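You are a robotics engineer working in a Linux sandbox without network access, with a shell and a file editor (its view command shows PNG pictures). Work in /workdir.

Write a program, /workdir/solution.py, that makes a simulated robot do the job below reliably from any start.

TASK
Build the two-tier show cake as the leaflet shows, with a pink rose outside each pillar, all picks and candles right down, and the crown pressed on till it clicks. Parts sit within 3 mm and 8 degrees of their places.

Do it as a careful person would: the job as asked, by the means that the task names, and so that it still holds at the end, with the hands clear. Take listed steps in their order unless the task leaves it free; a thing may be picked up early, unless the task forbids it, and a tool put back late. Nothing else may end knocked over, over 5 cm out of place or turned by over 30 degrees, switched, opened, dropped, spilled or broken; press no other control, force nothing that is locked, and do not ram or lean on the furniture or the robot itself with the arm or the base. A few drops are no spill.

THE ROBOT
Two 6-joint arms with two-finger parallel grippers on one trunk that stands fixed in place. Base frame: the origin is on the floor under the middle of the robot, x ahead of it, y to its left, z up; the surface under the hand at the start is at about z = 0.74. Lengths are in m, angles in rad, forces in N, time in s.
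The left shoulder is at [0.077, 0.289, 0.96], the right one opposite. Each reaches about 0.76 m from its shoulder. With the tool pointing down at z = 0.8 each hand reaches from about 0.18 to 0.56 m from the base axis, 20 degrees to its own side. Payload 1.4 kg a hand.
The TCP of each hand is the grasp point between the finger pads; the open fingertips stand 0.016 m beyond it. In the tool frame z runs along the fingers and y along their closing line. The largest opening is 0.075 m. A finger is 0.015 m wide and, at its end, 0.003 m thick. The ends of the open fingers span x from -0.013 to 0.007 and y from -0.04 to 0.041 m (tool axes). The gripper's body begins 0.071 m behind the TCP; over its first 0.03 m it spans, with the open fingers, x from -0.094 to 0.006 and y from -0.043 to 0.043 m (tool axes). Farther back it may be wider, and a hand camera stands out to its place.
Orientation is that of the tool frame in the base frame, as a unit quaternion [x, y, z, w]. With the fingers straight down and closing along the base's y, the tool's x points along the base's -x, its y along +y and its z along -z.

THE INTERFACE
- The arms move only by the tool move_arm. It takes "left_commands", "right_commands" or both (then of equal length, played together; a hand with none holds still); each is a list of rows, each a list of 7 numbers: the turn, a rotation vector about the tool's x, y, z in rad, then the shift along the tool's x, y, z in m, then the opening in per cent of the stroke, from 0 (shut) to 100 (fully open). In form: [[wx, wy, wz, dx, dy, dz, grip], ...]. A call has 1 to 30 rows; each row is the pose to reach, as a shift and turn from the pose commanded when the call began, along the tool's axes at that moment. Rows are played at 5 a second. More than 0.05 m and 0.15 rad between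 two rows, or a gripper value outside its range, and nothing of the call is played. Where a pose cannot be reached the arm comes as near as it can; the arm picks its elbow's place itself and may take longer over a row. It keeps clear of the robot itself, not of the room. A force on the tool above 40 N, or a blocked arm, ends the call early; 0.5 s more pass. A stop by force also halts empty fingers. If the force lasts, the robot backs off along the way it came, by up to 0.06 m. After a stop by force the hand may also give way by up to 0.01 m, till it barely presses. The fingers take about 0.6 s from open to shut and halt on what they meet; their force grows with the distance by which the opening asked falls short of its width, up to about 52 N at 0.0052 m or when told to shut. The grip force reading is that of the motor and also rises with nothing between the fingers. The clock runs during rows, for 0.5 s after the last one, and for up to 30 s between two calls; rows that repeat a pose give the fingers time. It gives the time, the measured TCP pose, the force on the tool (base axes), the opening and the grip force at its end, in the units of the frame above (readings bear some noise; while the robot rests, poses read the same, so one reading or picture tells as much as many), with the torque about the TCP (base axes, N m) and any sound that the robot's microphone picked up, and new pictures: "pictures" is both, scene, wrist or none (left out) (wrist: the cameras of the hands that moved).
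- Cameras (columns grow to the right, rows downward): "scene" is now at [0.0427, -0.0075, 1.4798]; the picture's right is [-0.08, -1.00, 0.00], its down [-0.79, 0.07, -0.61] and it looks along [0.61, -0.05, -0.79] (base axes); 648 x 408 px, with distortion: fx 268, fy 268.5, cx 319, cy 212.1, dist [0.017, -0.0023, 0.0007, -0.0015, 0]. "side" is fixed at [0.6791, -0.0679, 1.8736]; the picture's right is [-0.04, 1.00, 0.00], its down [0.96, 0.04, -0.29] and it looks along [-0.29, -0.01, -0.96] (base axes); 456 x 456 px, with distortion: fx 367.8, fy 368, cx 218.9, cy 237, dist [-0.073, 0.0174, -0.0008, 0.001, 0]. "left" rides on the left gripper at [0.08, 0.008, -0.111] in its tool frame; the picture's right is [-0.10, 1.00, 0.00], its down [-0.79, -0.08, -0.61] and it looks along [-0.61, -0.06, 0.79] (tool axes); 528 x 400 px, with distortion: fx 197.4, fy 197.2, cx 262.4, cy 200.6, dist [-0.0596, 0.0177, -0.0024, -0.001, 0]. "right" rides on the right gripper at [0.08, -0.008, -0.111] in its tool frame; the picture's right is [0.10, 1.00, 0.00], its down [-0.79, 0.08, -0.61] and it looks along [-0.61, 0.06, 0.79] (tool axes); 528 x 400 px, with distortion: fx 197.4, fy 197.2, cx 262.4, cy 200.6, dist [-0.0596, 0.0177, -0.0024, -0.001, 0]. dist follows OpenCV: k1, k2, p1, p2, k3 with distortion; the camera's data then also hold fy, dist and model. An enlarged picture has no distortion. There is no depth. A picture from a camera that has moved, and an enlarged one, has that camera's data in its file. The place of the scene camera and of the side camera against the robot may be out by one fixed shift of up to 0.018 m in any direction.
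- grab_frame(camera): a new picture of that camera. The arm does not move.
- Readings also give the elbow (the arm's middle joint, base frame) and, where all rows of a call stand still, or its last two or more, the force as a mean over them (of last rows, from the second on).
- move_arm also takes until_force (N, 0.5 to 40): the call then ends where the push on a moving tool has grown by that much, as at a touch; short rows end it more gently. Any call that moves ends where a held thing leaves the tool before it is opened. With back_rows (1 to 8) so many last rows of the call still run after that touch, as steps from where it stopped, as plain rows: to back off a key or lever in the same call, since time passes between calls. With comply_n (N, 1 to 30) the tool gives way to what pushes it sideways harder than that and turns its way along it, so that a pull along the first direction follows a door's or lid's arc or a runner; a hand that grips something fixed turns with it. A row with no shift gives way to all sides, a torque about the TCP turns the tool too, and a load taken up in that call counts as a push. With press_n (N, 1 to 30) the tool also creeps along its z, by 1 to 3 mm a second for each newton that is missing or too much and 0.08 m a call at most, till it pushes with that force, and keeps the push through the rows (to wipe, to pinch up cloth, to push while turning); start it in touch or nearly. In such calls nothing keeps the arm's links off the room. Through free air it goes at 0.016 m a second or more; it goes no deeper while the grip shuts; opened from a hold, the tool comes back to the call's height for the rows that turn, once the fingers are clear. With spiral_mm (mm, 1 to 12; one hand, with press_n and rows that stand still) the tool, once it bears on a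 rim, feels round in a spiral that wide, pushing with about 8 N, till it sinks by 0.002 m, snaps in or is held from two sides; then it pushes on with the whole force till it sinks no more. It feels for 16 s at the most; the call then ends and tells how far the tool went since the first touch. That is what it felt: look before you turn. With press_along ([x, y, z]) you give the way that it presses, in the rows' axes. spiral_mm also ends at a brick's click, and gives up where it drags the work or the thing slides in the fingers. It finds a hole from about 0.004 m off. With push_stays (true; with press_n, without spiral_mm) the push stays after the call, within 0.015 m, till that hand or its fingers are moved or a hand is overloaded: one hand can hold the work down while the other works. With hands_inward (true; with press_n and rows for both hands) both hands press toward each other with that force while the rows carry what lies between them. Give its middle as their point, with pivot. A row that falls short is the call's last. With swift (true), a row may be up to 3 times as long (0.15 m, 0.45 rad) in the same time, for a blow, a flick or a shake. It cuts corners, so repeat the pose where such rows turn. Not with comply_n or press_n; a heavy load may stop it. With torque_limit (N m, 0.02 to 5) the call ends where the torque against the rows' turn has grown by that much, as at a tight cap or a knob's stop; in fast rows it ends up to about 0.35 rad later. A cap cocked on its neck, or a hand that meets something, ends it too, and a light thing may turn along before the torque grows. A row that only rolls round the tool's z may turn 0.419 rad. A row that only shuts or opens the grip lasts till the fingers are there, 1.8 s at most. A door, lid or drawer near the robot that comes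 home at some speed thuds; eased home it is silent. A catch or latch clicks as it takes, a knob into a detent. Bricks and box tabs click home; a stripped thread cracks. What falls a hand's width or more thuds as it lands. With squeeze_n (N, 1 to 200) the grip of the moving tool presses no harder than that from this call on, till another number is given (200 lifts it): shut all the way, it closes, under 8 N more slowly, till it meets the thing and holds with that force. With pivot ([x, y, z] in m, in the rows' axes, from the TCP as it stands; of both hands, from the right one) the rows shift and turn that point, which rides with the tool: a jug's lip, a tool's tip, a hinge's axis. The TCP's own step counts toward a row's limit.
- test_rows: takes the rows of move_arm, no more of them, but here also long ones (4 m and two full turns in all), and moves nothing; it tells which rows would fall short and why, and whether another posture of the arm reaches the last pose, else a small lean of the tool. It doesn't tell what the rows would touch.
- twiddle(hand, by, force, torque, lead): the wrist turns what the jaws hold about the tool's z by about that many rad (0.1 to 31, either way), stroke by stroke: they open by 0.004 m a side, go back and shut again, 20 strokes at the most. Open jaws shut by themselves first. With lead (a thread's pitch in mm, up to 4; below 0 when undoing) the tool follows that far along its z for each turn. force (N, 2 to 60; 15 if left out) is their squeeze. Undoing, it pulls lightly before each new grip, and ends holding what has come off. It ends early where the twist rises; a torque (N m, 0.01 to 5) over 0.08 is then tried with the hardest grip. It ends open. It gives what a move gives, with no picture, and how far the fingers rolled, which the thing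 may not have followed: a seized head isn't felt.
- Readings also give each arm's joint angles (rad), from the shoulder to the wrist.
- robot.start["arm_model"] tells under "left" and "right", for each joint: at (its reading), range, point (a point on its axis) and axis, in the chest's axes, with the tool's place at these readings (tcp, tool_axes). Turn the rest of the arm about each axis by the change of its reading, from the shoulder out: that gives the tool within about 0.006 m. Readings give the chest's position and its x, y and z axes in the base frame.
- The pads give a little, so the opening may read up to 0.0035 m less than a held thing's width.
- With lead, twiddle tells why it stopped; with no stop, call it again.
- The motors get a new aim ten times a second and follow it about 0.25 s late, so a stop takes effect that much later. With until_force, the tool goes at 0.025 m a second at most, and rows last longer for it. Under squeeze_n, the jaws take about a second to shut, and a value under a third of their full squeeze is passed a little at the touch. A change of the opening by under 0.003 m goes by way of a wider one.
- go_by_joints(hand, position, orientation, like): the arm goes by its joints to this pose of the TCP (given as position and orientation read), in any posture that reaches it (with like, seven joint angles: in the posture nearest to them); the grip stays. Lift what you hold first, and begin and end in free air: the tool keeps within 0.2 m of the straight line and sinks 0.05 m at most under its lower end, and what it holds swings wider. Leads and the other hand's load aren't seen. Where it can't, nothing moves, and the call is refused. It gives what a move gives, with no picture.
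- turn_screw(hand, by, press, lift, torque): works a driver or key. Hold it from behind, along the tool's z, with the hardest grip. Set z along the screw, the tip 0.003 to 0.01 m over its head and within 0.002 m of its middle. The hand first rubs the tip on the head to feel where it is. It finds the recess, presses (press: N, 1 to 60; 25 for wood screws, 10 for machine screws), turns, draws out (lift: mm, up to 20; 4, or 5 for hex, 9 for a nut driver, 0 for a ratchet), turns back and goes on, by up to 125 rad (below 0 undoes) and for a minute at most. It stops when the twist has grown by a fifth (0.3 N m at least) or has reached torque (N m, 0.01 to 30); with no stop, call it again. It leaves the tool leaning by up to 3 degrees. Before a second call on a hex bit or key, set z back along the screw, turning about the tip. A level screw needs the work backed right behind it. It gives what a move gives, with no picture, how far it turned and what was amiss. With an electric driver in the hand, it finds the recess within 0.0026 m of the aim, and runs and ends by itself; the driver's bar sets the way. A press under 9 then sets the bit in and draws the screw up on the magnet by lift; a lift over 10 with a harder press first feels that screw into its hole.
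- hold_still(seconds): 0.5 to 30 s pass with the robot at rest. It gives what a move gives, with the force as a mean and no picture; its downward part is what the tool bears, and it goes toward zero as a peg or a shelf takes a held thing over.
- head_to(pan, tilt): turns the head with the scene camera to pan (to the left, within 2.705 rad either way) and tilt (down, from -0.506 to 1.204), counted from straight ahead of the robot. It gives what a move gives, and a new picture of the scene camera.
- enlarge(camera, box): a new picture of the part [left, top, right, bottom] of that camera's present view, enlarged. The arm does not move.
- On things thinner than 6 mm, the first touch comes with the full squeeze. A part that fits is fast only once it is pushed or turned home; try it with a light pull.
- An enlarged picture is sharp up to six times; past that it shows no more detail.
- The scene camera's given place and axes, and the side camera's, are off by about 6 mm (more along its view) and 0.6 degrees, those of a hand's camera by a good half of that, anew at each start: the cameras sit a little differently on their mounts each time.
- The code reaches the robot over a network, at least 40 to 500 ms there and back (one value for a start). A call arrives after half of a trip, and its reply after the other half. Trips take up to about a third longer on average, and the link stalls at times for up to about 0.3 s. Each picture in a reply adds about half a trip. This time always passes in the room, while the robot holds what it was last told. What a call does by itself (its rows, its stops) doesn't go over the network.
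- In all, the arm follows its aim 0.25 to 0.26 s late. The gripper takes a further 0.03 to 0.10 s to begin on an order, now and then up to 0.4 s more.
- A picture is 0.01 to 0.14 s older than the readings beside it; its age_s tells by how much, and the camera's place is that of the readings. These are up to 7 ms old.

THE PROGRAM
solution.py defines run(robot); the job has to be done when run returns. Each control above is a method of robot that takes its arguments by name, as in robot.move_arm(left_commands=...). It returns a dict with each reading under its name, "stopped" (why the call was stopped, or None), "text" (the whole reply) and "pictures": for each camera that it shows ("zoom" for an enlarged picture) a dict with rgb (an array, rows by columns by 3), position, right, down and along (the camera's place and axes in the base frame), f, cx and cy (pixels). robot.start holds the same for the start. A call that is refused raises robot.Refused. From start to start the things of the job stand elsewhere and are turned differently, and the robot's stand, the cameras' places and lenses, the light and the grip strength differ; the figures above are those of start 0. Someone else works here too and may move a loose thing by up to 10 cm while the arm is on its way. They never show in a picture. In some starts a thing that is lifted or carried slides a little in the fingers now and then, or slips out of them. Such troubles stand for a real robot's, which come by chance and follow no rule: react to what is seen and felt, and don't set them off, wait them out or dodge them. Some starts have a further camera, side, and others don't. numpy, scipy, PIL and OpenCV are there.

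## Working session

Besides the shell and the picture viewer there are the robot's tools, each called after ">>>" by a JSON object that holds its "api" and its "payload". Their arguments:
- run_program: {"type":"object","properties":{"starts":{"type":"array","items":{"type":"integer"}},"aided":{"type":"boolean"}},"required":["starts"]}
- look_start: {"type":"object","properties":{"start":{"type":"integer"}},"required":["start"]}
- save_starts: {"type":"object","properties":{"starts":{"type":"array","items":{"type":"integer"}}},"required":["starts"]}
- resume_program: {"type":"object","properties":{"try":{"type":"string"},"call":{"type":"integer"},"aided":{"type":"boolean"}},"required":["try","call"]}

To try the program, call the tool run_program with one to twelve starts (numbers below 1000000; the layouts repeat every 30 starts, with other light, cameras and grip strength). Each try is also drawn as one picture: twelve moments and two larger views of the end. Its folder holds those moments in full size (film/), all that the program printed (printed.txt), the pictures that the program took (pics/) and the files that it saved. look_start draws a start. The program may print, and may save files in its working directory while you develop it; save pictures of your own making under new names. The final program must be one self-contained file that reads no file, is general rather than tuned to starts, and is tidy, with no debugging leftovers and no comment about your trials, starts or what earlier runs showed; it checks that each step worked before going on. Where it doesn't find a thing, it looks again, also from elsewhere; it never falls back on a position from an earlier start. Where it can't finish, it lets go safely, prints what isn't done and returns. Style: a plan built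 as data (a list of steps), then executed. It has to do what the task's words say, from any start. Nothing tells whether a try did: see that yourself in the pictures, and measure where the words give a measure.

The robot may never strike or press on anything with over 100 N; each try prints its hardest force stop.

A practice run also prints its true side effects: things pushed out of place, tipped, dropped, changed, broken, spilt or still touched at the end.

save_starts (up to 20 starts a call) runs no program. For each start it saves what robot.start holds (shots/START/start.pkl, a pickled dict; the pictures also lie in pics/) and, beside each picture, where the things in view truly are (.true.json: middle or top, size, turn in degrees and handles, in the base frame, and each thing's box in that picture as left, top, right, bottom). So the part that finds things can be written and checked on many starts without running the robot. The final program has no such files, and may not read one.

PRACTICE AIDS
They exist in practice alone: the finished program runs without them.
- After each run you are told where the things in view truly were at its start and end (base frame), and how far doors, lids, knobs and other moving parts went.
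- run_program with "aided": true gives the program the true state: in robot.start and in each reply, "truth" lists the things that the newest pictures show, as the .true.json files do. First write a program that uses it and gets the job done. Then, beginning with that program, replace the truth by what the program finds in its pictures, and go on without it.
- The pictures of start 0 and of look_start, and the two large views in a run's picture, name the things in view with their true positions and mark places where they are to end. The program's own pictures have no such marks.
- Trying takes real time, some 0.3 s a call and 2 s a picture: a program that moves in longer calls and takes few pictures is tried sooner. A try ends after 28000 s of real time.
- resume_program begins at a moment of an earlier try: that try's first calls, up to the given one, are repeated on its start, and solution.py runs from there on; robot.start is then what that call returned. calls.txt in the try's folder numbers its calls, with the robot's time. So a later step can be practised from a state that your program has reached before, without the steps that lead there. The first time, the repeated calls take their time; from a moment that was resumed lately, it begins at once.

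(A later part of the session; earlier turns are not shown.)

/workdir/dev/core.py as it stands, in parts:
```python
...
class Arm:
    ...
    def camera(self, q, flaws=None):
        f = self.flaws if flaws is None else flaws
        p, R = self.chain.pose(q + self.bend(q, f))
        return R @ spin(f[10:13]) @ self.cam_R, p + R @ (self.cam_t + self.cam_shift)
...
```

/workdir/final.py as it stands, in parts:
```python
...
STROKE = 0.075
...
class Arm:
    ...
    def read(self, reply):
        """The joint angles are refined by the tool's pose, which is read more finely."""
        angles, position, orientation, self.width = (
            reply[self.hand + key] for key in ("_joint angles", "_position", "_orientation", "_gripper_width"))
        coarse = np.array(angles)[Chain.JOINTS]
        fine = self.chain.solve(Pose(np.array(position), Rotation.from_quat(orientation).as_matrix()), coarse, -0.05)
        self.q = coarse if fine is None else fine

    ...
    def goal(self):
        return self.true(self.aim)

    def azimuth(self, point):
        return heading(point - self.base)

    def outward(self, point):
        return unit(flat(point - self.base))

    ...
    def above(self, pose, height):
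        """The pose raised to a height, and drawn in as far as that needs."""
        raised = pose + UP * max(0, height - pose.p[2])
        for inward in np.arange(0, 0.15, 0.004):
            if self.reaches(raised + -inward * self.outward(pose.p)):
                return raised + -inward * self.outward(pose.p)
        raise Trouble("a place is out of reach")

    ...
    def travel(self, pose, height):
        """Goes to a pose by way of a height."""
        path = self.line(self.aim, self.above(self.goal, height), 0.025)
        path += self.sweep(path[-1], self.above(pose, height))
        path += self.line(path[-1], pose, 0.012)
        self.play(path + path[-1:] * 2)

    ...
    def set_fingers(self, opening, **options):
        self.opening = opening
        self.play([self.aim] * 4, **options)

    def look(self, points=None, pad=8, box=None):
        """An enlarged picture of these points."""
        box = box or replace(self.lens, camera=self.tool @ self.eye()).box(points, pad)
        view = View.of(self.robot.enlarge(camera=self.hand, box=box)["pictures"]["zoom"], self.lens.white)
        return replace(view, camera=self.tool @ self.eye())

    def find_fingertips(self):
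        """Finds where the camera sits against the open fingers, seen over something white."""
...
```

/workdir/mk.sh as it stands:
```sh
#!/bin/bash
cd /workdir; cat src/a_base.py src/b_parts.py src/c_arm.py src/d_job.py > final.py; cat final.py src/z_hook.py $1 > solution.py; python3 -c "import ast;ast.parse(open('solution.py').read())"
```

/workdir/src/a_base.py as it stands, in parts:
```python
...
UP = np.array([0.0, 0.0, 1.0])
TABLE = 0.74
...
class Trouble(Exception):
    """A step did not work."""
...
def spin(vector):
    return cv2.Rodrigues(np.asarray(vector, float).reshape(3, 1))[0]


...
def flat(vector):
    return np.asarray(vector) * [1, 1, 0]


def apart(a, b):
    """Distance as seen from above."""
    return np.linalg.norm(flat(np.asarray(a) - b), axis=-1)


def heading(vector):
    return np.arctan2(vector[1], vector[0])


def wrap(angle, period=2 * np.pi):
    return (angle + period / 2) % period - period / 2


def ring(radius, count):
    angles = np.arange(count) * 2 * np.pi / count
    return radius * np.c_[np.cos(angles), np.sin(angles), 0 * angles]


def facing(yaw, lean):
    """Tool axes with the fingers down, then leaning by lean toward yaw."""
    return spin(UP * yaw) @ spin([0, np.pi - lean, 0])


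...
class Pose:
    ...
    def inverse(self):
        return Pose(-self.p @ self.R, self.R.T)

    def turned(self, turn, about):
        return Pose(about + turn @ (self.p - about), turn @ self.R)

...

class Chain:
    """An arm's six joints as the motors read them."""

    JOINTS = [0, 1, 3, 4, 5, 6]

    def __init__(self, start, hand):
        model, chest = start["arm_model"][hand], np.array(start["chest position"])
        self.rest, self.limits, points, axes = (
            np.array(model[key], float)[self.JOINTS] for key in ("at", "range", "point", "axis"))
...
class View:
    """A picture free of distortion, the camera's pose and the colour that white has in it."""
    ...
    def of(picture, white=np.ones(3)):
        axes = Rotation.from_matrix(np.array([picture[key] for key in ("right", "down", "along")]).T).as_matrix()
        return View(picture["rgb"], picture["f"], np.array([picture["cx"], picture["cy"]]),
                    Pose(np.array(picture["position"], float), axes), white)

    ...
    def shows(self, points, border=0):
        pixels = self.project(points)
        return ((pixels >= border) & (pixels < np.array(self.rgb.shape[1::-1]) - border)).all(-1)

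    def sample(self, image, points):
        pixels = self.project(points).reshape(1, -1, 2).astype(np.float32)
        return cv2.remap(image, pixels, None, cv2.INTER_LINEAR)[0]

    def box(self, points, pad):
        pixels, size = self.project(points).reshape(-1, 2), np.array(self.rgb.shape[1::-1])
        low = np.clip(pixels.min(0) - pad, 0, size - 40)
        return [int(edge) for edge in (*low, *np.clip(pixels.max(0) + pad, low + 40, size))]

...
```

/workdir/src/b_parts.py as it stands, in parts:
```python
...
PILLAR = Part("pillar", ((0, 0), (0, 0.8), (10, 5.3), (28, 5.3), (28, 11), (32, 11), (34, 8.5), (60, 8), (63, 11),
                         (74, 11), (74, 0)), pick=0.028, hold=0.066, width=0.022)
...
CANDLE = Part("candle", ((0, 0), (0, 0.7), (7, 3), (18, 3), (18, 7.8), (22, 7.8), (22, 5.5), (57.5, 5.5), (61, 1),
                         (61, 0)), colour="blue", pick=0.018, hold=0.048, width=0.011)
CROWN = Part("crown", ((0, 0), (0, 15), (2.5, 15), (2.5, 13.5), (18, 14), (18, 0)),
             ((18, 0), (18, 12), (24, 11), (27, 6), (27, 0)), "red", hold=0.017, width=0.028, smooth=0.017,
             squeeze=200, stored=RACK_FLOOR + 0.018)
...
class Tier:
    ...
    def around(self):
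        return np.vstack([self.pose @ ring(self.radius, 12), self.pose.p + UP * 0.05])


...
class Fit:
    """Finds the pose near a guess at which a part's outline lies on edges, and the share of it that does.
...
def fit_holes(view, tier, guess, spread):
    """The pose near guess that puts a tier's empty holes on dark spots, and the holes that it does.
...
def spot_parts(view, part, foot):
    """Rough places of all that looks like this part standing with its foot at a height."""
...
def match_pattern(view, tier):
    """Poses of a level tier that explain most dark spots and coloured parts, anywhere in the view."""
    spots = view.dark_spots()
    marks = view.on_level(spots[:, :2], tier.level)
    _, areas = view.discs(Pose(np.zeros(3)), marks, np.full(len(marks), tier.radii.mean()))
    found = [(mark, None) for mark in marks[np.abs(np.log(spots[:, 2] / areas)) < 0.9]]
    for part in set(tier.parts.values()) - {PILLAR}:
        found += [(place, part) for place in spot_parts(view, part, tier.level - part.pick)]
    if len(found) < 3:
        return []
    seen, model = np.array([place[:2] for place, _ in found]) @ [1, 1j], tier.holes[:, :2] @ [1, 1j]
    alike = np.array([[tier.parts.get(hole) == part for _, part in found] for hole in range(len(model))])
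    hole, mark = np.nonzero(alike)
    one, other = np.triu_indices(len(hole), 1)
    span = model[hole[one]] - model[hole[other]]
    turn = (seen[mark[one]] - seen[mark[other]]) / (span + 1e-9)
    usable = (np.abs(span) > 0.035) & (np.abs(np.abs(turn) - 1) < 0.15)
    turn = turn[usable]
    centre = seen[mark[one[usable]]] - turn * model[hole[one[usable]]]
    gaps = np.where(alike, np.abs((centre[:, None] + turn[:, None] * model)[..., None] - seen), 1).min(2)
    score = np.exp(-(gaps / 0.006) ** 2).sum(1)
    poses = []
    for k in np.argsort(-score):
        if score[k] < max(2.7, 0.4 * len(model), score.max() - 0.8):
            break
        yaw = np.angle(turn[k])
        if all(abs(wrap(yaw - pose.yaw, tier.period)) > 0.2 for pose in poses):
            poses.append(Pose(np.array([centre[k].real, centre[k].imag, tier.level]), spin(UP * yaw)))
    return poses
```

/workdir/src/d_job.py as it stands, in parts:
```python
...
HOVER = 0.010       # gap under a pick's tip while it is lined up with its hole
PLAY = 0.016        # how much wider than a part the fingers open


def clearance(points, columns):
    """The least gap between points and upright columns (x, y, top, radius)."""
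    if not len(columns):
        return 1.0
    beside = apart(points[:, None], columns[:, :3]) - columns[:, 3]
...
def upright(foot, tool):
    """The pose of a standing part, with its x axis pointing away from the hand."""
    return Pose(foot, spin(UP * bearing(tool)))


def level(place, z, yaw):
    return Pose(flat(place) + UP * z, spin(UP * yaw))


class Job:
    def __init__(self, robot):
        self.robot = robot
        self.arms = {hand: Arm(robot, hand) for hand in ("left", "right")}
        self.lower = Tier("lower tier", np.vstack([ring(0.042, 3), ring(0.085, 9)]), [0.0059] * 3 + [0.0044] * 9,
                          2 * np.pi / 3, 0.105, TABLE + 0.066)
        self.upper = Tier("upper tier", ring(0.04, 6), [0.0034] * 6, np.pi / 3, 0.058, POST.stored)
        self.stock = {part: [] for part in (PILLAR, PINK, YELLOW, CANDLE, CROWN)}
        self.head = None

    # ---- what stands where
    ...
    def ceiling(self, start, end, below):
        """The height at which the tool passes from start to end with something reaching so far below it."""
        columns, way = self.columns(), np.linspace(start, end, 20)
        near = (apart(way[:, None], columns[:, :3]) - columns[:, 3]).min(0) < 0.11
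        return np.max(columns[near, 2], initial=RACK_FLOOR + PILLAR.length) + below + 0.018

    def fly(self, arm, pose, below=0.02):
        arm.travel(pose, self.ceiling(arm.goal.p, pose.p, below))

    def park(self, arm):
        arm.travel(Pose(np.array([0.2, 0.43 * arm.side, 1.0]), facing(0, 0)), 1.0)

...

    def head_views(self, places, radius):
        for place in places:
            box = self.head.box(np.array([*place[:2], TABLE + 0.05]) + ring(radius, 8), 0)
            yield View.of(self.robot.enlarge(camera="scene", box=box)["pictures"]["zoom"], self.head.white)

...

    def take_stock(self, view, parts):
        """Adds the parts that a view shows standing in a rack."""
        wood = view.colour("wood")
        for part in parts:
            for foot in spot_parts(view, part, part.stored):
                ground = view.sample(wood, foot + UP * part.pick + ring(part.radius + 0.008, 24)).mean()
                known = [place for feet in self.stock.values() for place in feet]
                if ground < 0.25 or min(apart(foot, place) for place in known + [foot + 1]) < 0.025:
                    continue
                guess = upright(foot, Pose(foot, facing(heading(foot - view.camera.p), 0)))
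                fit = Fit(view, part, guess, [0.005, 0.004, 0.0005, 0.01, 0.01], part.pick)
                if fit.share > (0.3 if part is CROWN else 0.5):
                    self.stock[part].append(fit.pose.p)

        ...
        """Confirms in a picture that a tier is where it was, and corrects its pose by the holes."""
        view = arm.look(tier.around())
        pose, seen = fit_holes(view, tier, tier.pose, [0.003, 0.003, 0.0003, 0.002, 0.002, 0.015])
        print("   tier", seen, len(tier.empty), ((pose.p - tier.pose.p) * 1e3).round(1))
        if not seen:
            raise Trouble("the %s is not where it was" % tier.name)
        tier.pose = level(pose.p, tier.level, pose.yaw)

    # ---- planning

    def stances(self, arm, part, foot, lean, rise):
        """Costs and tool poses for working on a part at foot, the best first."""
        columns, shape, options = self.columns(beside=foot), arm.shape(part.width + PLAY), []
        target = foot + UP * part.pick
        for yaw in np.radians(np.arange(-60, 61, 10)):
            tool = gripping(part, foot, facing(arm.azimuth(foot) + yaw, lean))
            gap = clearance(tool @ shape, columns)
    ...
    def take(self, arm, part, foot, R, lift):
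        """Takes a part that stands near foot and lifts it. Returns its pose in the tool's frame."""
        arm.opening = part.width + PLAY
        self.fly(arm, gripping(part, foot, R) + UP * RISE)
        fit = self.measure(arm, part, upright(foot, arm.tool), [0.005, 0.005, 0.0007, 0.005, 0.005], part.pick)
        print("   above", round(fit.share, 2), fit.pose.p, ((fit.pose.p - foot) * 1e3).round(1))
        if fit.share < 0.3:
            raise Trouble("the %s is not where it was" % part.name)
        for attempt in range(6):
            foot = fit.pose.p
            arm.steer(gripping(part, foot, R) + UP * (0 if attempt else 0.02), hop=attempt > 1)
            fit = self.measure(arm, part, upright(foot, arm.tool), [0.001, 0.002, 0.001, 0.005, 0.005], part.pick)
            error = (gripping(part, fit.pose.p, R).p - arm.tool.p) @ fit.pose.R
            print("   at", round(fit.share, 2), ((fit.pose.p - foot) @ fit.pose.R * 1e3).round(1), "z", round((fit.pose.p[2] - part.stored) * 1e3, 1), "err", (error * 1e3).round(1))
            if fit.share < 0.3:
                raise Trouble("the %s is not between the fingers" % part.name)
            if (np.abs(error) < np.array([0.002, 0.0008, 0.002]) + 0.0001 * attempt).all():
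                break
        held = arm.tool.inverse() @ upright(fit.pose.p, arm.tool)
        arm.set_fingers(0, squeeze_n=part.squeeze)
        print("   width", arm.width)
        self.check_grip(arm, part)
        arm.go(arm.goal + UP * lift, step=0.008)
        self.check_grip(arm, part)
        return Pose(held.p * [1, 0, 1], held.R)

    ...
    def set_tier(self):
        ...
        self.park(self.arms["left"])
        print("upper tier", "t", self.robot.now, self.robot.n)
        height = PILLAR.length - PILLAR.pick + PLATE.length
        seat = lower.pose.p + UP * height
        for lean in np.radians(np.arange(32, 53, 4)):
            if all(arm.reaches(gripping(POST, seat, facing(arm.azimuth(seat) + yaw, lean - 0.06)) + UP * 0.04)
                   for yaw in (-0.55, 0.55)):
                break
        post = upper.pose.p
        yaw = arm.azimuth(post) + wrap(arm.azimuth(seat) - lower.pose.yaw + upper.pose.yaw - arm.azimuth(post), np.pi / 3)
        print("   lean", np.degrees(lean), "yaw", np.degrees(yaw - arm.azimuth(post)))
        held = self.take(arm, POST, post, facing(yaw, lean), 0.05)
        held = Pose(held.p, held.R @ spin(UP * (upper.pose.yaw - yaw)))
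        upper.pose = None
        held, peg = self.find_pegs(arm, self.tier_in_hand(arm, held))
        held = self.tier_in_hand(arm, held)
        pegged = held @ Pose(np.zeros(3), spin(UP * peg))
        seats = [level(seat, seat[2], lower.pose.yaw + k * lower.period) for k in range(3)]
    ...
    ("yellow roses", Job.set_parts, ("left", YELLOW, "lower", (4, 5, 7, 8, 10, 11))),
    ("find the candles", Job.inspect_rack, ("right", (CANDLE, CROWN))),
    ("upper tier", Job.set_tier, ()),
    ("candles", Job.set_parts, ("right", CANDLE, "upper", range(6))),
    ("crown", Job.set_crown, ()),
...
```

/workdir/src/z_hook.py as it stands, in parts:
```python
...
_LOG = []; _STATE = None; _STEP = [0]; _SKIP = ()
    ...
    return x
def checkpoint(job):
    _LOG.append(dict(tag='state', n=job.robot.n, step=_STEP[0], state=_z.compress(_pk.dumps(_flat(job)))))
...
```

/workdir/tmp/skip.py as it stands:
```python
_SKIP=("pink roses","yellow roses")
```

View /workdir/tmp/a.png

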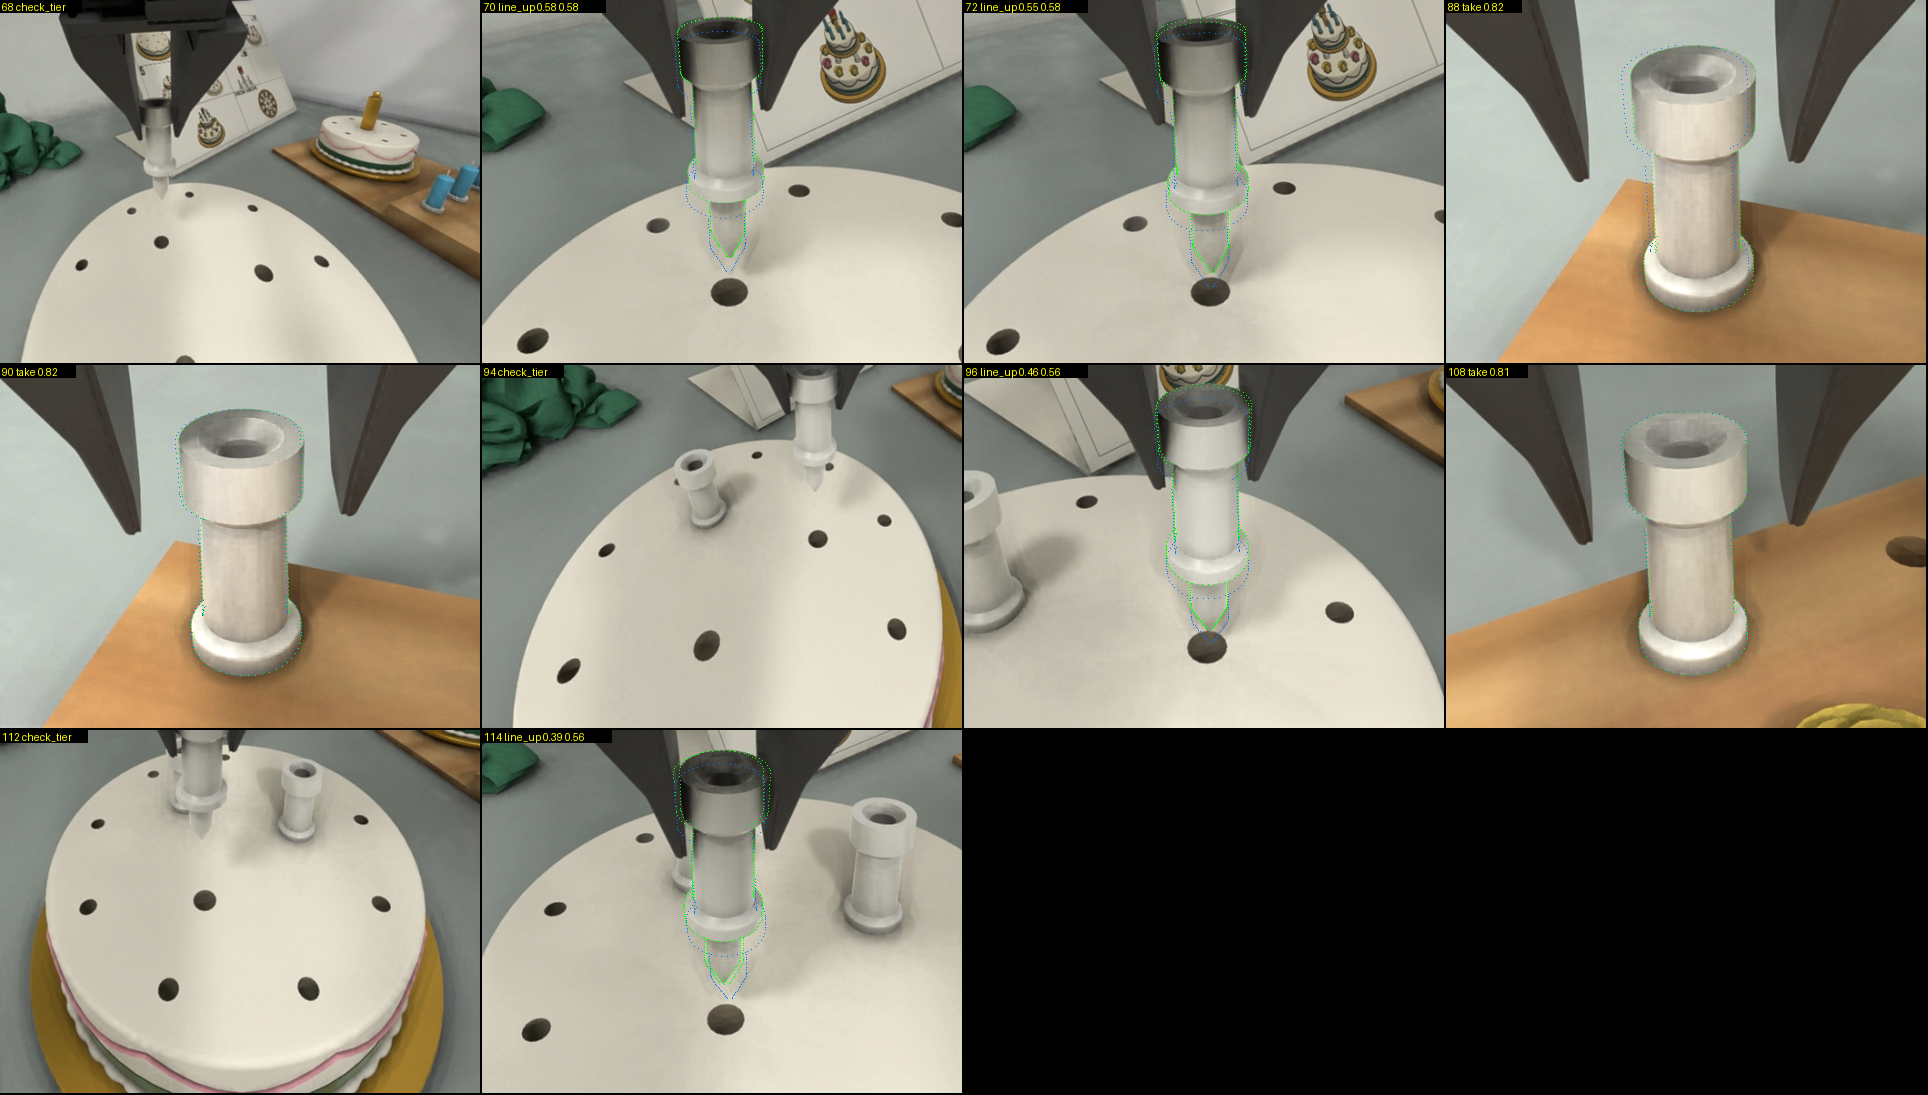

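```bash
cd /workdir; python3 - <<'EOF'
s=open('/workdir/src/d_job.py').read()
a=s.index("    def head_views(self, places, radius):"); b=s.index("    def take_stock(self, view, parts):")
s=s[:a]+'''    def head_views(self, places):
        """Enlarged views of some places, a set for each way that the head is turned."""
        for pan, tilt in ((0.0, 1.0), (0.2, 0.9), (-0.2, 1.1)):
            head = View.of(self.robot.head_to(pan=pan, tilt=tilt)["pictures"]["scene"])
            boxes = [head.box(np.array([*place[:2], TABLE + 0.06]) + ring(0.21, 8), 0) for place in places]
            views = [View.of(self.robot.enlarge(camera="scene", box=box)["pictures"]["zoom"], self.white) for box in boxes]
            yield [replace(view, camera=view.camera + self.head_shift) for view in views]

    def find_tier(self, tier, places=()):
        """Finds a tier with the head's camera."""
        for views in self.head_views(places or [tier.pose.p]):
            for view in views:
                pose = locate_tier(view, tier)
                if pose:
                    tier.pose = pose
                    return view
        raise Trouble("the %s is not to be seen" % tier.name)

    def survey(self):
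        """Clears the head's view and finds the tiers."""
        for arm in self.arms.values():
            self.park(arm)
        view = self.find_tier(self.lower, [(0.5, y) for y in (0, 0.25, -0.25)])
        self.white = whiteness(view, self.lower)
        self.find_tier(self.upper, [(0.5, y) for y in (-0.3, 0, 0.3)])

'''+s[b:]
s=s.replace("        self.head = None\n","        self.white, self.head_shift = np.ones(3), np.zeros(3)\n")
a=s.index("    def take_stock(self, view, parts):"); b=s.index("    # ---- planning")
s=s[:a]+'''    def sight_holes(self, arm):
        """Looks at the fingertips, and at the lower tier's holes from many postures. Returns the sightings."""
        tier, pose, sightings, tips = self.lower, self.lower.pose, [], False
        arm.opening = STROKE
        for back, up, aside, yaw, lean in POSTURES:
            place = pose.p - back * arm.outward(pose.p) + UP * up
            tool = Pose(place, facing(arm.azimuth(place) + yaw, np.radians(lean)))
            self.fly(arm, arm.above(tool.turned(spin(UP * aside * arm.side), arm.base), 0), 0.03)
            view = arm.look(pose @ ring(tier.radius, 12), pad=15 if sightings else 40)
            for found in match_pattern(view, tier)[:1]:
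                turn = wrap(found.yaw - pose.yaw, tier.period)
                found, seen = fit_holes(view, tier, Pose(found.p, spin(UP * turn) @ pose.R), [0.02] * 3 + [0.1] * 3)
                if len(seen) >= 6:
                    sightings.append((arm.q, view.camera.inverse() @ found))
                    if len(sightings) == 1:
                        arm.lens = replace(arm.lens, white=whiteness(view, tier, found))
            if not sightings:
                break
            tips = tips or (back < 0.1 and arm.find_fingertips())
            pose, misfit = arm.calibrate(sightings, tier.pose)
            if misfit.max() > 8:
                break
        self.park(arm)
        log("cal", hand=arm.hand, sightings=[(q, seen.p, seen.R) for q, seen in sightings], mount=(arm.mount.p, arm.mount.R), shift=arm.lens_shift)
        if sightings:
            print(arm.hand, "calibrated", len(sightings), tips, misfit.round(1), np.degrees(arm.flaws[:6]).round(2), (arm.flaws[6:10]*1e3).round(2), arm.lens_shift, pose.p, pose.yaw)
        return pose if tips and len(sightings) >= 7 and misfit.max() <= 8 else None

    def calibrate_arm(self, arm):
        """Calibrates an arm. Returns how its pose of the lower tier differs from the head's, as a shift and a turn."""
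        for _ in range(4):
            before, pose = self.lower.pose, self.sight_holes(arm)
            self.find_tier(self.lower)
            print("   head", self.lower.pose.p, self.lower.pose.yaw)
            if pose and apart(before.p, self.lower.pose.p) < 0.002:
                return pose.p - before.p, wrap(pose.yaw - before.yaw)
            arm.flaws = np.zeros_like(arm.flaws)
        raise Trouble("the %s arm cannot be calibrated" % arm.hand)

    def calibrate(self):
        """Calibrates both arms. Each learns only how far off the tier is; the two distances tell where it is."""
        tier, arms = self.lower, list(self.arms.values())
        shifts, turns = map(np.array, zip(*[self.calibrate_arm(arm) for arm in arms]))
        places = tier.pose.p + shifts
        place = least_squares(lambda p: [apart(p, arm.base) - apart(seen, arm.base) for arm, seen in zip(arms, places)],
                              tier.pose.p).x
        for k, arm in enumerate(arms):
            turn = wrap(arm.azimuth(place) - arm.azimuth(places[k]))
            arm.flaws[0] += turn * arm.chain.axes[0, 2]
            turns[k] += turn
        self.head_shift = flat(place - tier.pose.p)
        print("joined", place, self.head_shift, turns)
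        tier.pose = level(place, tier.level, tier.pose.yaw + turns.mean())
        self.upper.pose += self.head_shift

    def take_stock(self, view, parts):
        """Adds the parts that a view shows standing in a rack."""
        wood = view.colour("wood")
        for part in parts:
            for foot in spot_parts(view, part, part.stored):
                ground = view.sample(wood, foot + UP * part.pick + ring(part.radius + 0.008, 24)).mean()
                known = [place for feet in self.stock.values() for place in feet]
                if ground < 0.25 or min(apart(foot, place) for place in known + [foot + 1]) < 0.025:
                    continue
                guess = level(foot, foot[2], heading(foot - view.camera.p))
                fit = Fit(view, part, guess, [0.005, 0.004, 0.0005, 0.01, 0.01], part.pick)
                if fit.share > (0.3 if part is CROWN else 0.5):
                    self.stock[part].append(flat(fit.pose.p) + UP * part.stored)

    def look_down(self, arm, place, radius):
        """A view of a place from high above it."""
        spot = flat(place - 0.02 * arm.outward(place)) + UP * 0.95
        self.fly(arm, arm.above(Pose(spot, facing(arm.azimuth(spot), 0.1)), 0))
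        return arm.look(place + ring(radius, 8))

    def inspect_rack(self, hand, parts):
        """Finds the parts in a rack afresh: roughly with the head's camera, then with a hand's."""
        arm = self.arms[hand]
        self.park(arm)
        self.stock.update({part: [] for part in parts})
        for views in self.head_views([(0.44, 0.3 * arm.side)]):
            self.take_stock(views[0], parts)
            feet = [foot for part in parts for foot in self.stock[part]]
            if feet:
                break
        else:
            raise Trouble("the parts in the rack are not to be seen")
        print({p.name: len(self.stock[p]) for p in parts})
        self.stock.update({part: [] for part in parts})
        for shift in (0.0, 0.06):
            middle = np.mean(feet, 0) + UP * 0.04
            self.take_stock(self.look_down(arm, middle + shift * arm.outward(middle), 0.13), parts)
        print({p.name: len(self.stock[p]) for p in parts})

    def check_tier(self, arm, tier):
        """Confirms in a picture that a tier is where it was, and corrects its pose by the holes."""
        view = arm.look(tier.around())
        pose, seen = fit_holes(view, tier, tier.pose, [0.003, 0.003, 0.0003, 0.002, 0.002, 0.015])
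        print("   tier", seen, len(tier.empty), ((pose.p - tier.pose.p) * 1e3).round(1), round(evidence(view, tier, pose, seen), 2))
        if not seen:
            raise Trouble("the %s is not where it was" % tier.name)
        tier.pose = level(pose.p, tier.level, pose.yaw)

'''+s[b:]
s=s.replace('''PLAY = 0.016        # how much wider than a part the fingers open
''','''PLAY = 0.016        # how much wider than a part the fingers open

# For calibration: back from the lower tier's middle, height over it, swing aside, the hand's turn, its lean in degrees.
POSTURES = ((0.12, 0.10, 0, 0, 10), (0.085, 0.055, 0, 0, 18), (0.085, 0.06, 0, 0.6, 22), (0.085, 0.06, 0, -0.6, 22),
            (0.0, 0.07, 0, 0, 45), (0.04, 0.13, 0, 0, 35), (0.22, 0.09, 0, 0, 30), (0.10, 0.11, 0.4, 0, 38),
            (0.22, 0.11, 0.4, 0, 25))
''')
s=s.replace('''def level(place, z, yaw):
    return Pose(flat(place) + UP * z, spin(UP * yaw))


''','')
s=s.replace('''        held = arm.tool.inverse() @ upright(fit.pose.p, arm.tool)
        arm.set_fingers(0, squeeze_n=part.squeeze)
''','''        arm.set_fingers(0, squeeze_n=part.squeeze)
        held = arm.tool.inverse() @ upright(fit.pose.p, arm.tool)
''')
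s=s.replace('''        post = upper.pose.p
        yaw =''','''        upper.pose = locate_tier(self.look_down(arm, upper.pose.p, 0.12), upper)
        post = upper.pose.p
        yaw =''')
s=s.replace('''    ("find the candles", Job.inspect_rack, ("right", (CANDLE, CROWN))),
    ("upper tier", Job.set_tier, ()),
''','''    ("find the candles", Job.inspect_rack, ("right", (CANDLE, CROWN))),
    ("upper tier", Job.set_tier, ()),
''')
s=s.replace('''        arm.travel(Pose(np.array([0.2, 0.43 * arm.side, 1.0]), facing(0, 0)), 1.0)''','''        rest = Pose(np.array([0.2, 0.43 * arm.side, 1.0]), facing(0, 0))
        if apart(arm.goal.p, rest.p) > 0.03:
            arm.travel(rest, max(1.0, self.ceiling(arm.goal.p, rest.p, 0.02)))''')
open('/workdir/src/d_job.py','w').write(s)

s=open('/workdir/src/a_base.py').read()
s=s.replace('''class Chain:''','''def level(place, z, yaw):
    return Pose(flat(place) + UP * z, spin(UP * yaw))


class Chain:''')
open('/workdir/src/a_base.py','w').write(s)

s=open('/workdir/src/b_parts.py').read()
s=s.replace('''        yaw = np.angle(turn[k])
        if all(abs(wrap(yaw - pose.yaw, tier.period)) > 0.2 for pose in poses):''','''        yaw = np.angle(turn[k])
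        if all(abs(wrap(yaw - pose.yaw)) > 0.2 for pose in poses):''')
s+='''

def evidence(view, tier, pose, seen):
    """The share of a tier's holes and coloured parts, of those in view, that show where a pose has them."""
    masks = {part: view.colour(part.colour) for part in set(tier.parts.values()) - {PILLAR}}
    marks = [hole in seen for hole in tier.empty if view.shows(pose @ tier.holes[hole], 6)]
    for hole, part in tier.parts.items():
        head = pose @ (tier.holes[hole] + UP * (part.hold - part.pick))
        if part in masks and view.shows(head, 6):
            marks.append(view.sample(masks[part], head + ring(0.003, 8)).mean() > 0.5)
    return sum(marks) / max(len(marks), 4)


def locate_tier(view, tier):
    """The pose of a tier that stands anywhere in a view, or None."""
    best, most = None, 0.0
    for pose in match_pattern(view, tier):
        pose, seen = fit_holes(view, tier, pose, [0.01, 0.01, 0.001, 0.01, 0.01, 0.1])
        pose, score = level(pose.p, tier.level, pose.yaw), evidence(view, tier, pose, seen)
        if score < 0.65:
            continue
        for hole in (hole for hole, part in tier.parts.items() if part is PILLAR):
            guess = Pose(pose @ (tier.holes[hole] - UP * PILLAR.pick))
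            score += Fit(view, PILLAR, guess, [0.002, 0.002, 0.001, 0.005, 0.005], PILLAR.pick).share
        score += 0.02 * (1 + np.cos(pose.yaw - tier.pose.yaw)) if tier.pose else 0
        if score > most:
            best, most = pose, score
    return best


def whiteness(view, tier, pose=None):
    """The colour that a tier's white top has in a view."""
    colour = np.median(view.sample(view.rgb, (pose or tier.pose) @ ring(tier.radius * 0.55, 40)), 0) + 1.0
    return colour / colour.mean()
'''
open('/workdir/src/b_parts.py','w').write(s)
s=open('/workdir/src/z_hook.py').read()
s=s.replace("def checkpoint(job):","def log(tag, **k): _LOG.append(dict(tag=tag, **k))\ndef checkpoint(job):")
open('/workdir/src/z_hook.py','w').write(s)
EOF
./mk.sh tmp/skip.py
```

```text
(no output)
```

>>> {"api": "run_program", "payload": {"starts": [0,13,1], "aided": true}}

```text
start 0: the program ran to its end; ended at 357 s after 223 calls; force stops 0; side effects: cake candle is still touched; picture: runs/017_start0/film.png
truly, at the start (base frame, m): lower cake tier middle [0.486, -0.009, 0.773], turned -91.0 degrees; pink sugar rose middle [0.358, 0.32, 0.774], turned -82.0 degrees; yellow sugar rose middle [0.367, 0.262, 0.774], turned -82.0 degrees; yellow sugar rose middle [0.375, 0.205, 0.774], turned -82.0 degrees; pink sugar rose middle [0.416, 0.328, 0.774], turned -82.0 degrees; yellow sugar rose middle [0.424, 0.27, 0.774], turned -82.0 degrees; yellow sugar rose middle [0.432, 0.213, 0.774], turned -82.0 degrees; pink sugar rose middle [0.473, 0.336, 0.774], turned -82.0 degrees; yellow sugar rose middle [0.481, 0.279, 0.774], turned -82.0 degrees; yellow sugar rose middle [0.49, 0.221, 0.774], turned -82.0 degrees; cake pillar middle [0.531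, 0.344, 0.785], turned -82.0 degrees; cake pillar middle [0.539, 0.287, 0.785], turned -82.0 degrees; cake pillar middle [0.547, 0.229, 0.785], turned -82.0 degrees; upper cake tier middle [0.51, -0.355, 0.804], turned -100.0 degrees; blue cake candle middle [0.364, -0.263, 0.778], turned -100.0 degrees; blue cake candle middle [0.357, -0.307, 0.778], turned -100.0 degrees
truly, at the end (base frame, m): lower cake tier middle [0.486, -0.009, 0.773], turned -91.0 degrees; pink sugar rose middle [0.358, 0.32, 0.774], turned -82.0 degrees; yellow sugar rose middle [0.367, 0.262, 0.774], turned -82.0 degrees; yellow sugar rose middle [0.375, 0.205, 0.774], turned -82.0 degrees; pink sugar rose middle [0.416, 0.328, 0.774], turned -82.0 degrees; yellow sugar rose middle [0.424, 0.27, 0.774], turned -82.0 degrees; yellow sugar rose middle [0.432, 0.213, 0.774], turned -82.0 degrees; pink sugar rose middle [0.473, 0.336, 0.774], turned -82.0 degrees; yellow sugar rose middle [0.481, 0.279, 0.774], turned -82.0 degrees; yellow sugar rose middle [0.49, 0.221, 0.774], turned -82.0 degrees; cake pillar middle [0.466, 0.028, 0.815], turned -105.0 degrees; cake pillar middle [0.465, -0.045, 0.815], turned -101.0 degrees; cake pillar middle [0.529, -0.01, 0.815], turned -101.0 degrees; upper cake tier middle [0.487, -0.009, 0.9], turned -92.0 degrees; blue cake candle middle [0.363, -0.263, 0.779], turned -99.0 degrees; blue cake candle middle [0.356, -0.307, 0.779], turned -99.0 degrees
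.748 ] t 257.2 162
   plan 2.7 [32. 10. 20.]
   above 0.68 [ 0.4079 -0.2717  0.7494] [-0.4  0.8  1.4]
   at 0.74 [-0.3  0.   2.3] z 3.6 err [ -1.    0.4 -17.8]
   at 0.75 [-1.  -0.3  0.6] z 4.3 err [-1.5 -0.5  1.6]
   width 0.011
   tier [0, 1, 2, 3, 4, 5] 6 [-1.7  4.4 -0.1] 1.0
   held 0.52 0.57 moved [0.3 0.2 0.1] [0.1 0.1] tilt 0.7 err [-0.2  1.9  5. ]
   held 0.52 0.55 moved [0.3 0.2 0.2] [0.2 0.2] tilt 0.7 err [-1.  -2.   0.2]
   held 0.51 0.55 moved [0.2 0.2 0.2] [0.1 0.2] tilt 1.1 err [-0.2 -2.1  1.3]
   held 0.52 0.56 moved [0.2 0.2 0.1] [0.2 0.1] tilt 0.2 err [-1.6 -1.4 -8.5]
   held 0.5 0.56 moved [0.5 0.2 0.1] [ 0.1 -0.1] tilt 1.0 err [ 0.3 -0.7 10.2]
   depth 9.3 full 15.5 off [ 0.4 -0.8]
   seated 0.66 [-0.8 -0.5  0.8]
candle 3 [ 0.4013 -0.316   0.748 ] t 297.9 188
   plan 2.4 [ 36.  10. -30.]
   above 0.7 [ 0.4    -0.3154  0.7497] [-1.2  0.5  1.7]
   at 0.75 [-0.4 -0.4  2.5] z 4.2 err [ -0.4  -0.2 -17.8]
   at 0.75 [-0.9  0.6  0.5] z 4.7 err [-0.6  0.3  1.1]
   width 0.0107
   tier [0, 1, 3, 4, 5] 5 [ 3.8 -3.5  1.1] 1.0
   held 0.5 0.54 moved [-0.1  0.3  0.3] [-0.1  0.3] tilt 0.2 err [ 1.9 -2.9 -0.4]
   held 0.47 0.53 moved [-0.1  0.3  0.3] [-0.   0.3] tilt 0.2 err [-1.9  1.4  0.1]
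   held 0.48 0.53 moved [0.2 0.5 0.2] [0.1 0.2] tilt 0.3 err [-0.7  2.2  1.2]
   held 0.49 0.54 moved [-0.4  0.3  0.4] [-0.   0.4] tilt 0.3 err [-0.2  0.8 -1.9]
   depth -3.0 then -1.7   BLOCKED
   held 0.48 0.53 moved [0.1 0.4 0.3] [-0.   0.2] tilt 0.4 err [ 1.   0.5 -0. ]
   depth -3.2 then -2.4   BLOCKED
   held 0.49 0.54 moved [-0.2  0.3  0.3] [-0.   0.3] tilt 0.2 err [ 0.9  0.1 -1.7]
   depth -3.0 then -1.4   BLOCKED
   held 0.5 0.54 moved [-0.1  0.4  0.3] [0.  0.3] tilt 0.3 err [-0.1 -1.2 -1.1]
   depth -3.2 then -2.2   BLOCKED
Traceback (most recent call last):
  File "solution.py", line 1328, in run
    try: _run(r)
         ~~~~^^^
  File "solution.py", line 1256, in run
    step(job, *arguments)
    ~~~~^^^^^^^^^^^^^^^^^
  File "solution.py", line 1320, in g
    _STEP[0] = k; checkpoint(job); print('==', PLAN0[k][0], r.n, r.now); return f(job, *a)
                                                                                ~^^^^^^^^^
  File "solution.py", line 1095, in set_parts
    self.insert(arm, part, held, tier, hole, put.R)
    ~~~~~~~~~~~^^^^^^^^^^^^^^^^^^^^^^^^^^^^^^^^^^^^
  File "solution.py", line 1077, in insert
    raise Trouble("the %s does not go into its hole" % part.name)
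<run_path>.Trouble: the candle does not go into its hole

cpu 29

start 13: the program ran to its end; ended at 561 s after 334 calls; force stops 0; side effects: none; picture: runs/017_start13/film.png
truly, at the start (base frame, m): lower cake tier middle [0.51, 0.012, 0.773], turned -86.0 degrees; pink sugar rose middle [0.362, 0.336, 0.774], turned -90.0 degrees; yellow sugar rose middle [0.363, 0.278, 0.774], turned -90.0 degrees; yellow sugar rose middle [0.363, 0.22, 0.774], turned -90.0 degrees; pink sugar rose middle [0.42, 0.337, 0.774], turned -90.0 degrees; yellow sugar rose middle [0.421, 0.279, 0.774], turned -90.0 degrees; yellow sugar rose middle [0.421, 0.221, 0.774], turned -90.0 degrees; pink sugar rose middle [0.478, 0.337, 0.774], turned -90.0 degrees; yellow sugar rose middle [0.479, 0.279, 0.774], turned -90.0 degrees; yellow sugar rose middle [0.479, 0.221, 0.774], turned -90.0 degrees; cake pillar middle [0.536, 0.337, 0.785], turned -90.0 degrees; cake pillar middle [0.537, 0.279, 0.785], turned -90.0 degrees; cake pillar middle [0.537, 0.221, 0.785], turned -90.0 degrees; upper cake tier middle [0.527, -0.351, 0.804], turned -106.0 degrees; blue cake candle middle [0.392, -0.244, 0.778], turned -106.0 degrees; blue cake candle middle [0.38, -0.286, 0.778], turned -106.0 degrees
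truly, at the end (base frame, m): lower cake tier middle [0.51, 0.012, 0.773], turned -86.0 degrees; pink sugar rose middle [0.362, 0.336, 0.774], turned -90.0 degrees; yellow sugar rose middle [0.363, 0.278, 0.774], turned -90.0 degrees; yellow sugar rose middle [0.363, 0.22, 0.774], turned -90.0 degrees; pink sugar rose middle [0.42, 0.337, 0.774], turned -90.0 degrees; yellow sugar rose middle [0.421, 0.279, 0.774], turned -90.0 degrees; yellow sugar rose middle [0.421, 0.221, 0.774], turned -90.0 degrees; pink sugar rose middle [0.478, 0.337, 0.774], turned -90.0 degrees; yellow sugar rose middle [0.479, 0.279, 0.774], turned -90.0 degrees; yellow sugar rose middle [0.479, 0.221, 0.774], turned -90.0 degrees; cake pillar middle [0.492, -0.025, 0.815], turned -151.0 degrees; cake pillar middle [0.487, 0.047, 0.815], turned -99.0 degrees; cake pillar middle [0.552, 0.015, 0.815], turned -90.0 degrees; upper cake tier middle [0.511, 0.013, 0.9], turned -86.0 degrees; blue cake candle middle [0.476, 0.03, 0.91], turned -76.0 degrees; blue cake candle middle [0.514, -0.026, 0.91], turned -77.0 degrees
 5.8  1.6 -3.2] [ 0.6 -3.3] tilt 2.8 err [-6.  -0.9  9.3]
   held 0.57 0.58 moved [ 0.3  0.  -0.1] [ 0.  -0.1] tilt 2.7 err [ 1.9 -2.2  0.4]
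   held 0.58 0.58 moved [ 0.1 -0.1 -0.1] [-0.1 -0. ] tilt 2.4 err [ 0.1 -0.4  1.5]
   depth 11.0 full 16.9 off [ 1.1 -0.1]
   seated 0.63 [-0.6 -0.1  1.1]
candle 3 [ 0.3776 -0.2945  0.748 ] t 459.8 274
   plan 0.0 [28.  0.  0.]
   above 0.68 [ 0.3775 -0.2926  0.7489] [-0.2  1.9  0.9]
   at 0.73 [-0.2  1.   1.9] z 2.8 err [ -0.7   2.1 -17.3]
   at 0.77 [-0.7  0.6  0.6] z 3.4 err [-1.   1.2  0.1]
   at 0.76 [-0.5 -0.3  0.5] z 3.8 err [ 0.2 -1.7  0.6]
   at 0.77 [-0.1 -0.7  0.2] z 4.0 err [-0.5 -1.4 -0.2]
   at 0.77 [-0.2 -0.7  0.1] z 4.1 err [ 0.  -0.8  1.3]
   width 0.0105
   tier [2, 3] 2 [-0.3 -0.3 -0.6] 1.0
   held 0.51 0.59 moved [ 0.1  1.  -0.3] [0.1 0.2] tilt 0.9 err [ 1.  -0.6  7.6]
   depth 8.6 full 15.2 off [-1.3  0.1]
   seated 0.65 [-0.3  0.1  2. ]
candle 2 [ 0.3649 -0.3366  0.748 ] t 501.2 299
   plan 0.0 [28.  0.  0.]
   above 0.64 [ 0.3627 -0.3349  0.7484] [-2.2  1.7  0.4]
   at 0.72 [0.6 1.  2.6] z 2.9 err [ -0.1   1.4 -17.6]
   at 0.72 [-0.5 -0.2  0.8] z 3.7 err [-0.7  0.3  1. ]
   width 0.0106
   tier [2] 1 [1.  0.3 0. ] 0.83
   held 0.46 0.53 moved [0.2 1.  0.1] [0.4 0.2] tilt 0.2 err [-0.4 -0.5  0.3]
   depth -3.0 then -2.7   BLOCKED
   held 0.48 0.54 moved [0.  0.9 0.1] [0.3 0.2] tilt 0.2 err [ 0.5 -0.4 -1.8]
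   depth -3.1 then -2.9   BLOCKED
   held 0.46 0.52 moved [-0.1  0.9  0.1] [0.3 0.3] tilt 0.4 err [ 0.1 -0.3 -1.2]
   depth 10.6 full 14.6 off [-1.9  0.8]
   seated 0.68 [-1.3  0.7  1.1]
== crown 326 548.5
crown t 548.5 326
   plan 0.4 [36.  0.  0.]
   above 0.43 [ 0.3716 -0.3871  0.7657] [ 0.4  2.3 -0.3]
   at 0.32 [0.2 1.6 0.2] z -0.1 err [ -0.5   1.6 -19.2]
   at 0.27 [ 0.2  0.1 -0.3] z -0.4 err [ 1.1 -0.   0.4]
Traceback (most recent call last):
  File "solution.py", line 1328, in run
    try: _run(r)
         ~~~~^^^
  File "solution.py", line 1256, in run
    step(job, *arguments)
    ~~~~^^^^^^^^^^^^^^^^^
  File "solution.py", line 1320, in g
    _STEP[0] = k; checkpoint(job); print('==', PLAN0[k][0], r.n, r.now); return f(job, *a)
                                                                                ~^^^^^^^^^
  File "solution.py", line 1212, in set_crown
    held = self.take(arm, CROWN, foot, take.R, 0.03)
  File "solution.py", line 997, in take
    raise Trouble("the %s is not between the fingers" % part.name)
<run_path>.Trouble: the crown is not between the fingers

cpu 42

start 1: the program ran to its end; ended at 465 s after 269 calls; force stops 0; side effects: cake candle is still touched; picture: runs/017_start1/film.png
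truly, at the start (base frame, m): lower cake tier middle [0.482, 0.009, 0.773], turned -85.0 degrees; pink sugar rose middle [0.359, 0.334, 0.774], turned -89.0 degrees; yellow sugar rose middle [0.36, 0.276, 0.774], turned -89.0 degrees; yellow sugar rose middle [0.362, 0.218, 0.774], turned -89.0 degrees; pink sugar rose middle [0.417, 0.336, 0.774], turned -89.0 degrees; yellow sugar rose middle [0.418, 0.278, 0.774], turned -89.0 degrees; yellow sugar rose middle [0.42, 0.22, 0.774], turned -89.0 degrees; pink sugar rose middle [0.475, 0.337, 0.774], turned -89.0 degrees; yellow sugar rose middle [0.476, 0.279, 0.774], turned -89.0 degrees; yellow sugar rose middle [0.478, 0.221, 0.774], turned -89.0 degrees; cake pillar middle [0.533, 0.338, 0.785], turned -89.0 degrees; cake pillar middle [0.534, 0.28, 0.785], turned -89.0 degrees; cake pillar middle [0.536, 0.222, 0.785], turned -89.0 degrees; upper cake tier middle [0.506, -0.264, 0.804], turned -65.0 degrees; blue cake candle middle [0.334, -0.271, 0.778], turned -65.0 degrees; blue cake candle middle [0.352, -0.311, 0.778], turned -65.0 degrees
truly, at the end (base frame, m): lower cake tier middle [0.483, 0.009, 0.773], turned -85.0 degrees; pink sugar rose middle [0.359, 0.334, 0.774], turned -89.0 degrees; yellow sugar rose middle [0.36, 0.276, 0.774], turned -89.0 degrees; yellow sugar rose middle [0.362, 0.218, 0.774], turned -89.0 degrees; pink sugar rose middle [0.417, 0.336, 0.774], turned -89.0 degrees; yellow sugar rose middle [0.418, 0.278, 0.774], turned -89.0 degrees; yellow sugar rose middle [0.42, 0.22, 0.774], turned -89.0 degrees; pink sugar rose middle [0.475, 0.337, 0.774], turned -89.0 degrees; yellow sugar rose middle [0.476, 0.279, 0.774], turned -89.0 degrees; yellow sugar rose middle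 [0.478, 0.221, 0.774], turned -89.0 degrees; cake pillar middle [0.458, 0.043, 0.815], turned -97.0 degrees; cake pillar middle [0.466, -0.029, 0.815], turned -105.0 degrees; cake pillar middle [0.525, 0.013, 0.815], turned -103.0 degrees; upper cake tier middle [0.483, 0.009, 0.9], turned -83.0 degrees; blue cake candle middle [0.333, -0.271, 0.779], turned -65.0 degrees; blue cake candle middle [0.352, -0.311, 0.779], turned -65.0 degrees
[-0.5  0.2  0.4] z 3.6 err [-1.8  1.1 -1.7]
   at 0.74 [-0.3  1.3  0.2] z 3.8 err [1.1 1.  1.3]
   width 0.0109
   tier [0, 1, 3, 4, 5] 5 [ 3.7 -2.8  0.5] 1.0
   held 0.5 0.6 moved [ 0.6  0.5 -0.3] [0.  0.1] tilt 0.2 err [ 0.6 -1.6  6.1]
   held 0.48 0.56 moved [ 0.4  0.5 -0.4] [0.  0.1] tilt 0.3 err [-1.6  0.1 -1. ]
   held 0.51 0.58 moved [ 0.6  0.6 -0.3] [0.2 0.1] tilt 0.1 err [1.  1.4 1.9]
   held 0.42 0.57 moved [ 0.2  0.5 -0.1] [0.1 0.3] SLID [ 6.9  1.3 -3.7] [ 0.6 -2.8] tilt 3.6 err [-8.6 -1.  -2.2]
   held 0.56 0.57 moved [-0.5 -0.3  0.1] [-0.3  0.2] tilt 2.4 err [1.5 0.  8.5]
   depth 3.8 then 12.3 full 17.0 off [1.5 2. ]
   seated 0.52 [1.  1.7 1.3]
candle 1 [ 0.3826 -0.2473  0.748 ] t 397.8 232
   plan 1.2 [ 36. -20.  30.]
   above 0.65 [ 0.3837 -0.2469  0.7498] [1.1 0.3 1.8]
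   at 0.74 [-0.7  0.7  2. ] z 3.8 err [ -1.2  -0.3 -18.9]
   at 0.77 [-0.6 -0.1  0.3] z 4.1 err [-1.9 -0.4  0.6]
   width 0.0108
   tier [0, 1, 4, 5] 4 [-4.2  4.3  0. ] 0.83
   held 0.43 0.51 moved [ 0.3  0.5 -0.2] [0.3 0. ] tilt 1.0 err [-0.  -1.5  9.2]
   held 0.43 0.5 moved [ 0.2  0.5 -0.2] [0.3 0.1] tilt 1.3 err [ 0.  -2.1  2. ]
   held 0.43 0.51 moved [ 0.2  0.4 -0.2] [0.1 0.1] tilt 1.2 err [-0.5  0.8 -1.5]
   depth -3.1 then -3.1   BLOCKED
   held 0.43 0.53 moved [-0.2  0.6 -0.4] [0.4 0.3] tilt 1.4 err [-0.9  0.6 -3. ]
   depth -2.9 then -2.5   BLOCKED
   held 0.44 0.52 moved [ 0.2  0.4 -0.2] [0.1 0.2] tilt 1.4 err [-0.5 -0.5 -1.2]
   depth -2.7 then -2.8   BLOCKED
   held 0.43 0.52 moved [-0.   0.5 -0.2] [0.2 0.3] tilt 1.0 err [-1.2 -0.8 -4.5]
   held 0.44 0.52 moved [ 0.2  0.5 -0.2] [0.2 0.1] tilt 1.0 err [-1.   2.   0.5]
   held 0.46 0.53 moved [-0.   0.5 -0.1] [0.3 0.2] tilt 1.3 err [ 0.2 -1.   2.7]
   depth -2.8 then -2.7   BLOCKED
Traceback (most recent call last):
  File "solution.py", line 1328, in run
    try: _run(r)
         ~~~~^^^
  File "solution.py", line 1256, in run
    step(job, *arguments)
    ~~~~^^^^^^^^^^^^^^^^^
  File "solution.py", line 1320, in g
    _STEP[0] = k; checkpoint(job); print('==', PLAN0[k][0], r.n, r.now); return f(job, *a)
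                                                                                ~^^^^^^^^^
  File "solution.py", line 1095, in set_parts
    self.insert(arm, part, held, tier, hole, put.R)
    ~~~~~~~~~~~^^^^^^^^^^^^^^^^^^^^^^^^^^^^^^^^^^^^
  File "solution.py", line 1077, in insert
    raise Trouble("the %s does not go into its hole" % part.name)
<run_path>.Trouble: the candle does not go into its hole

cpu 36
```

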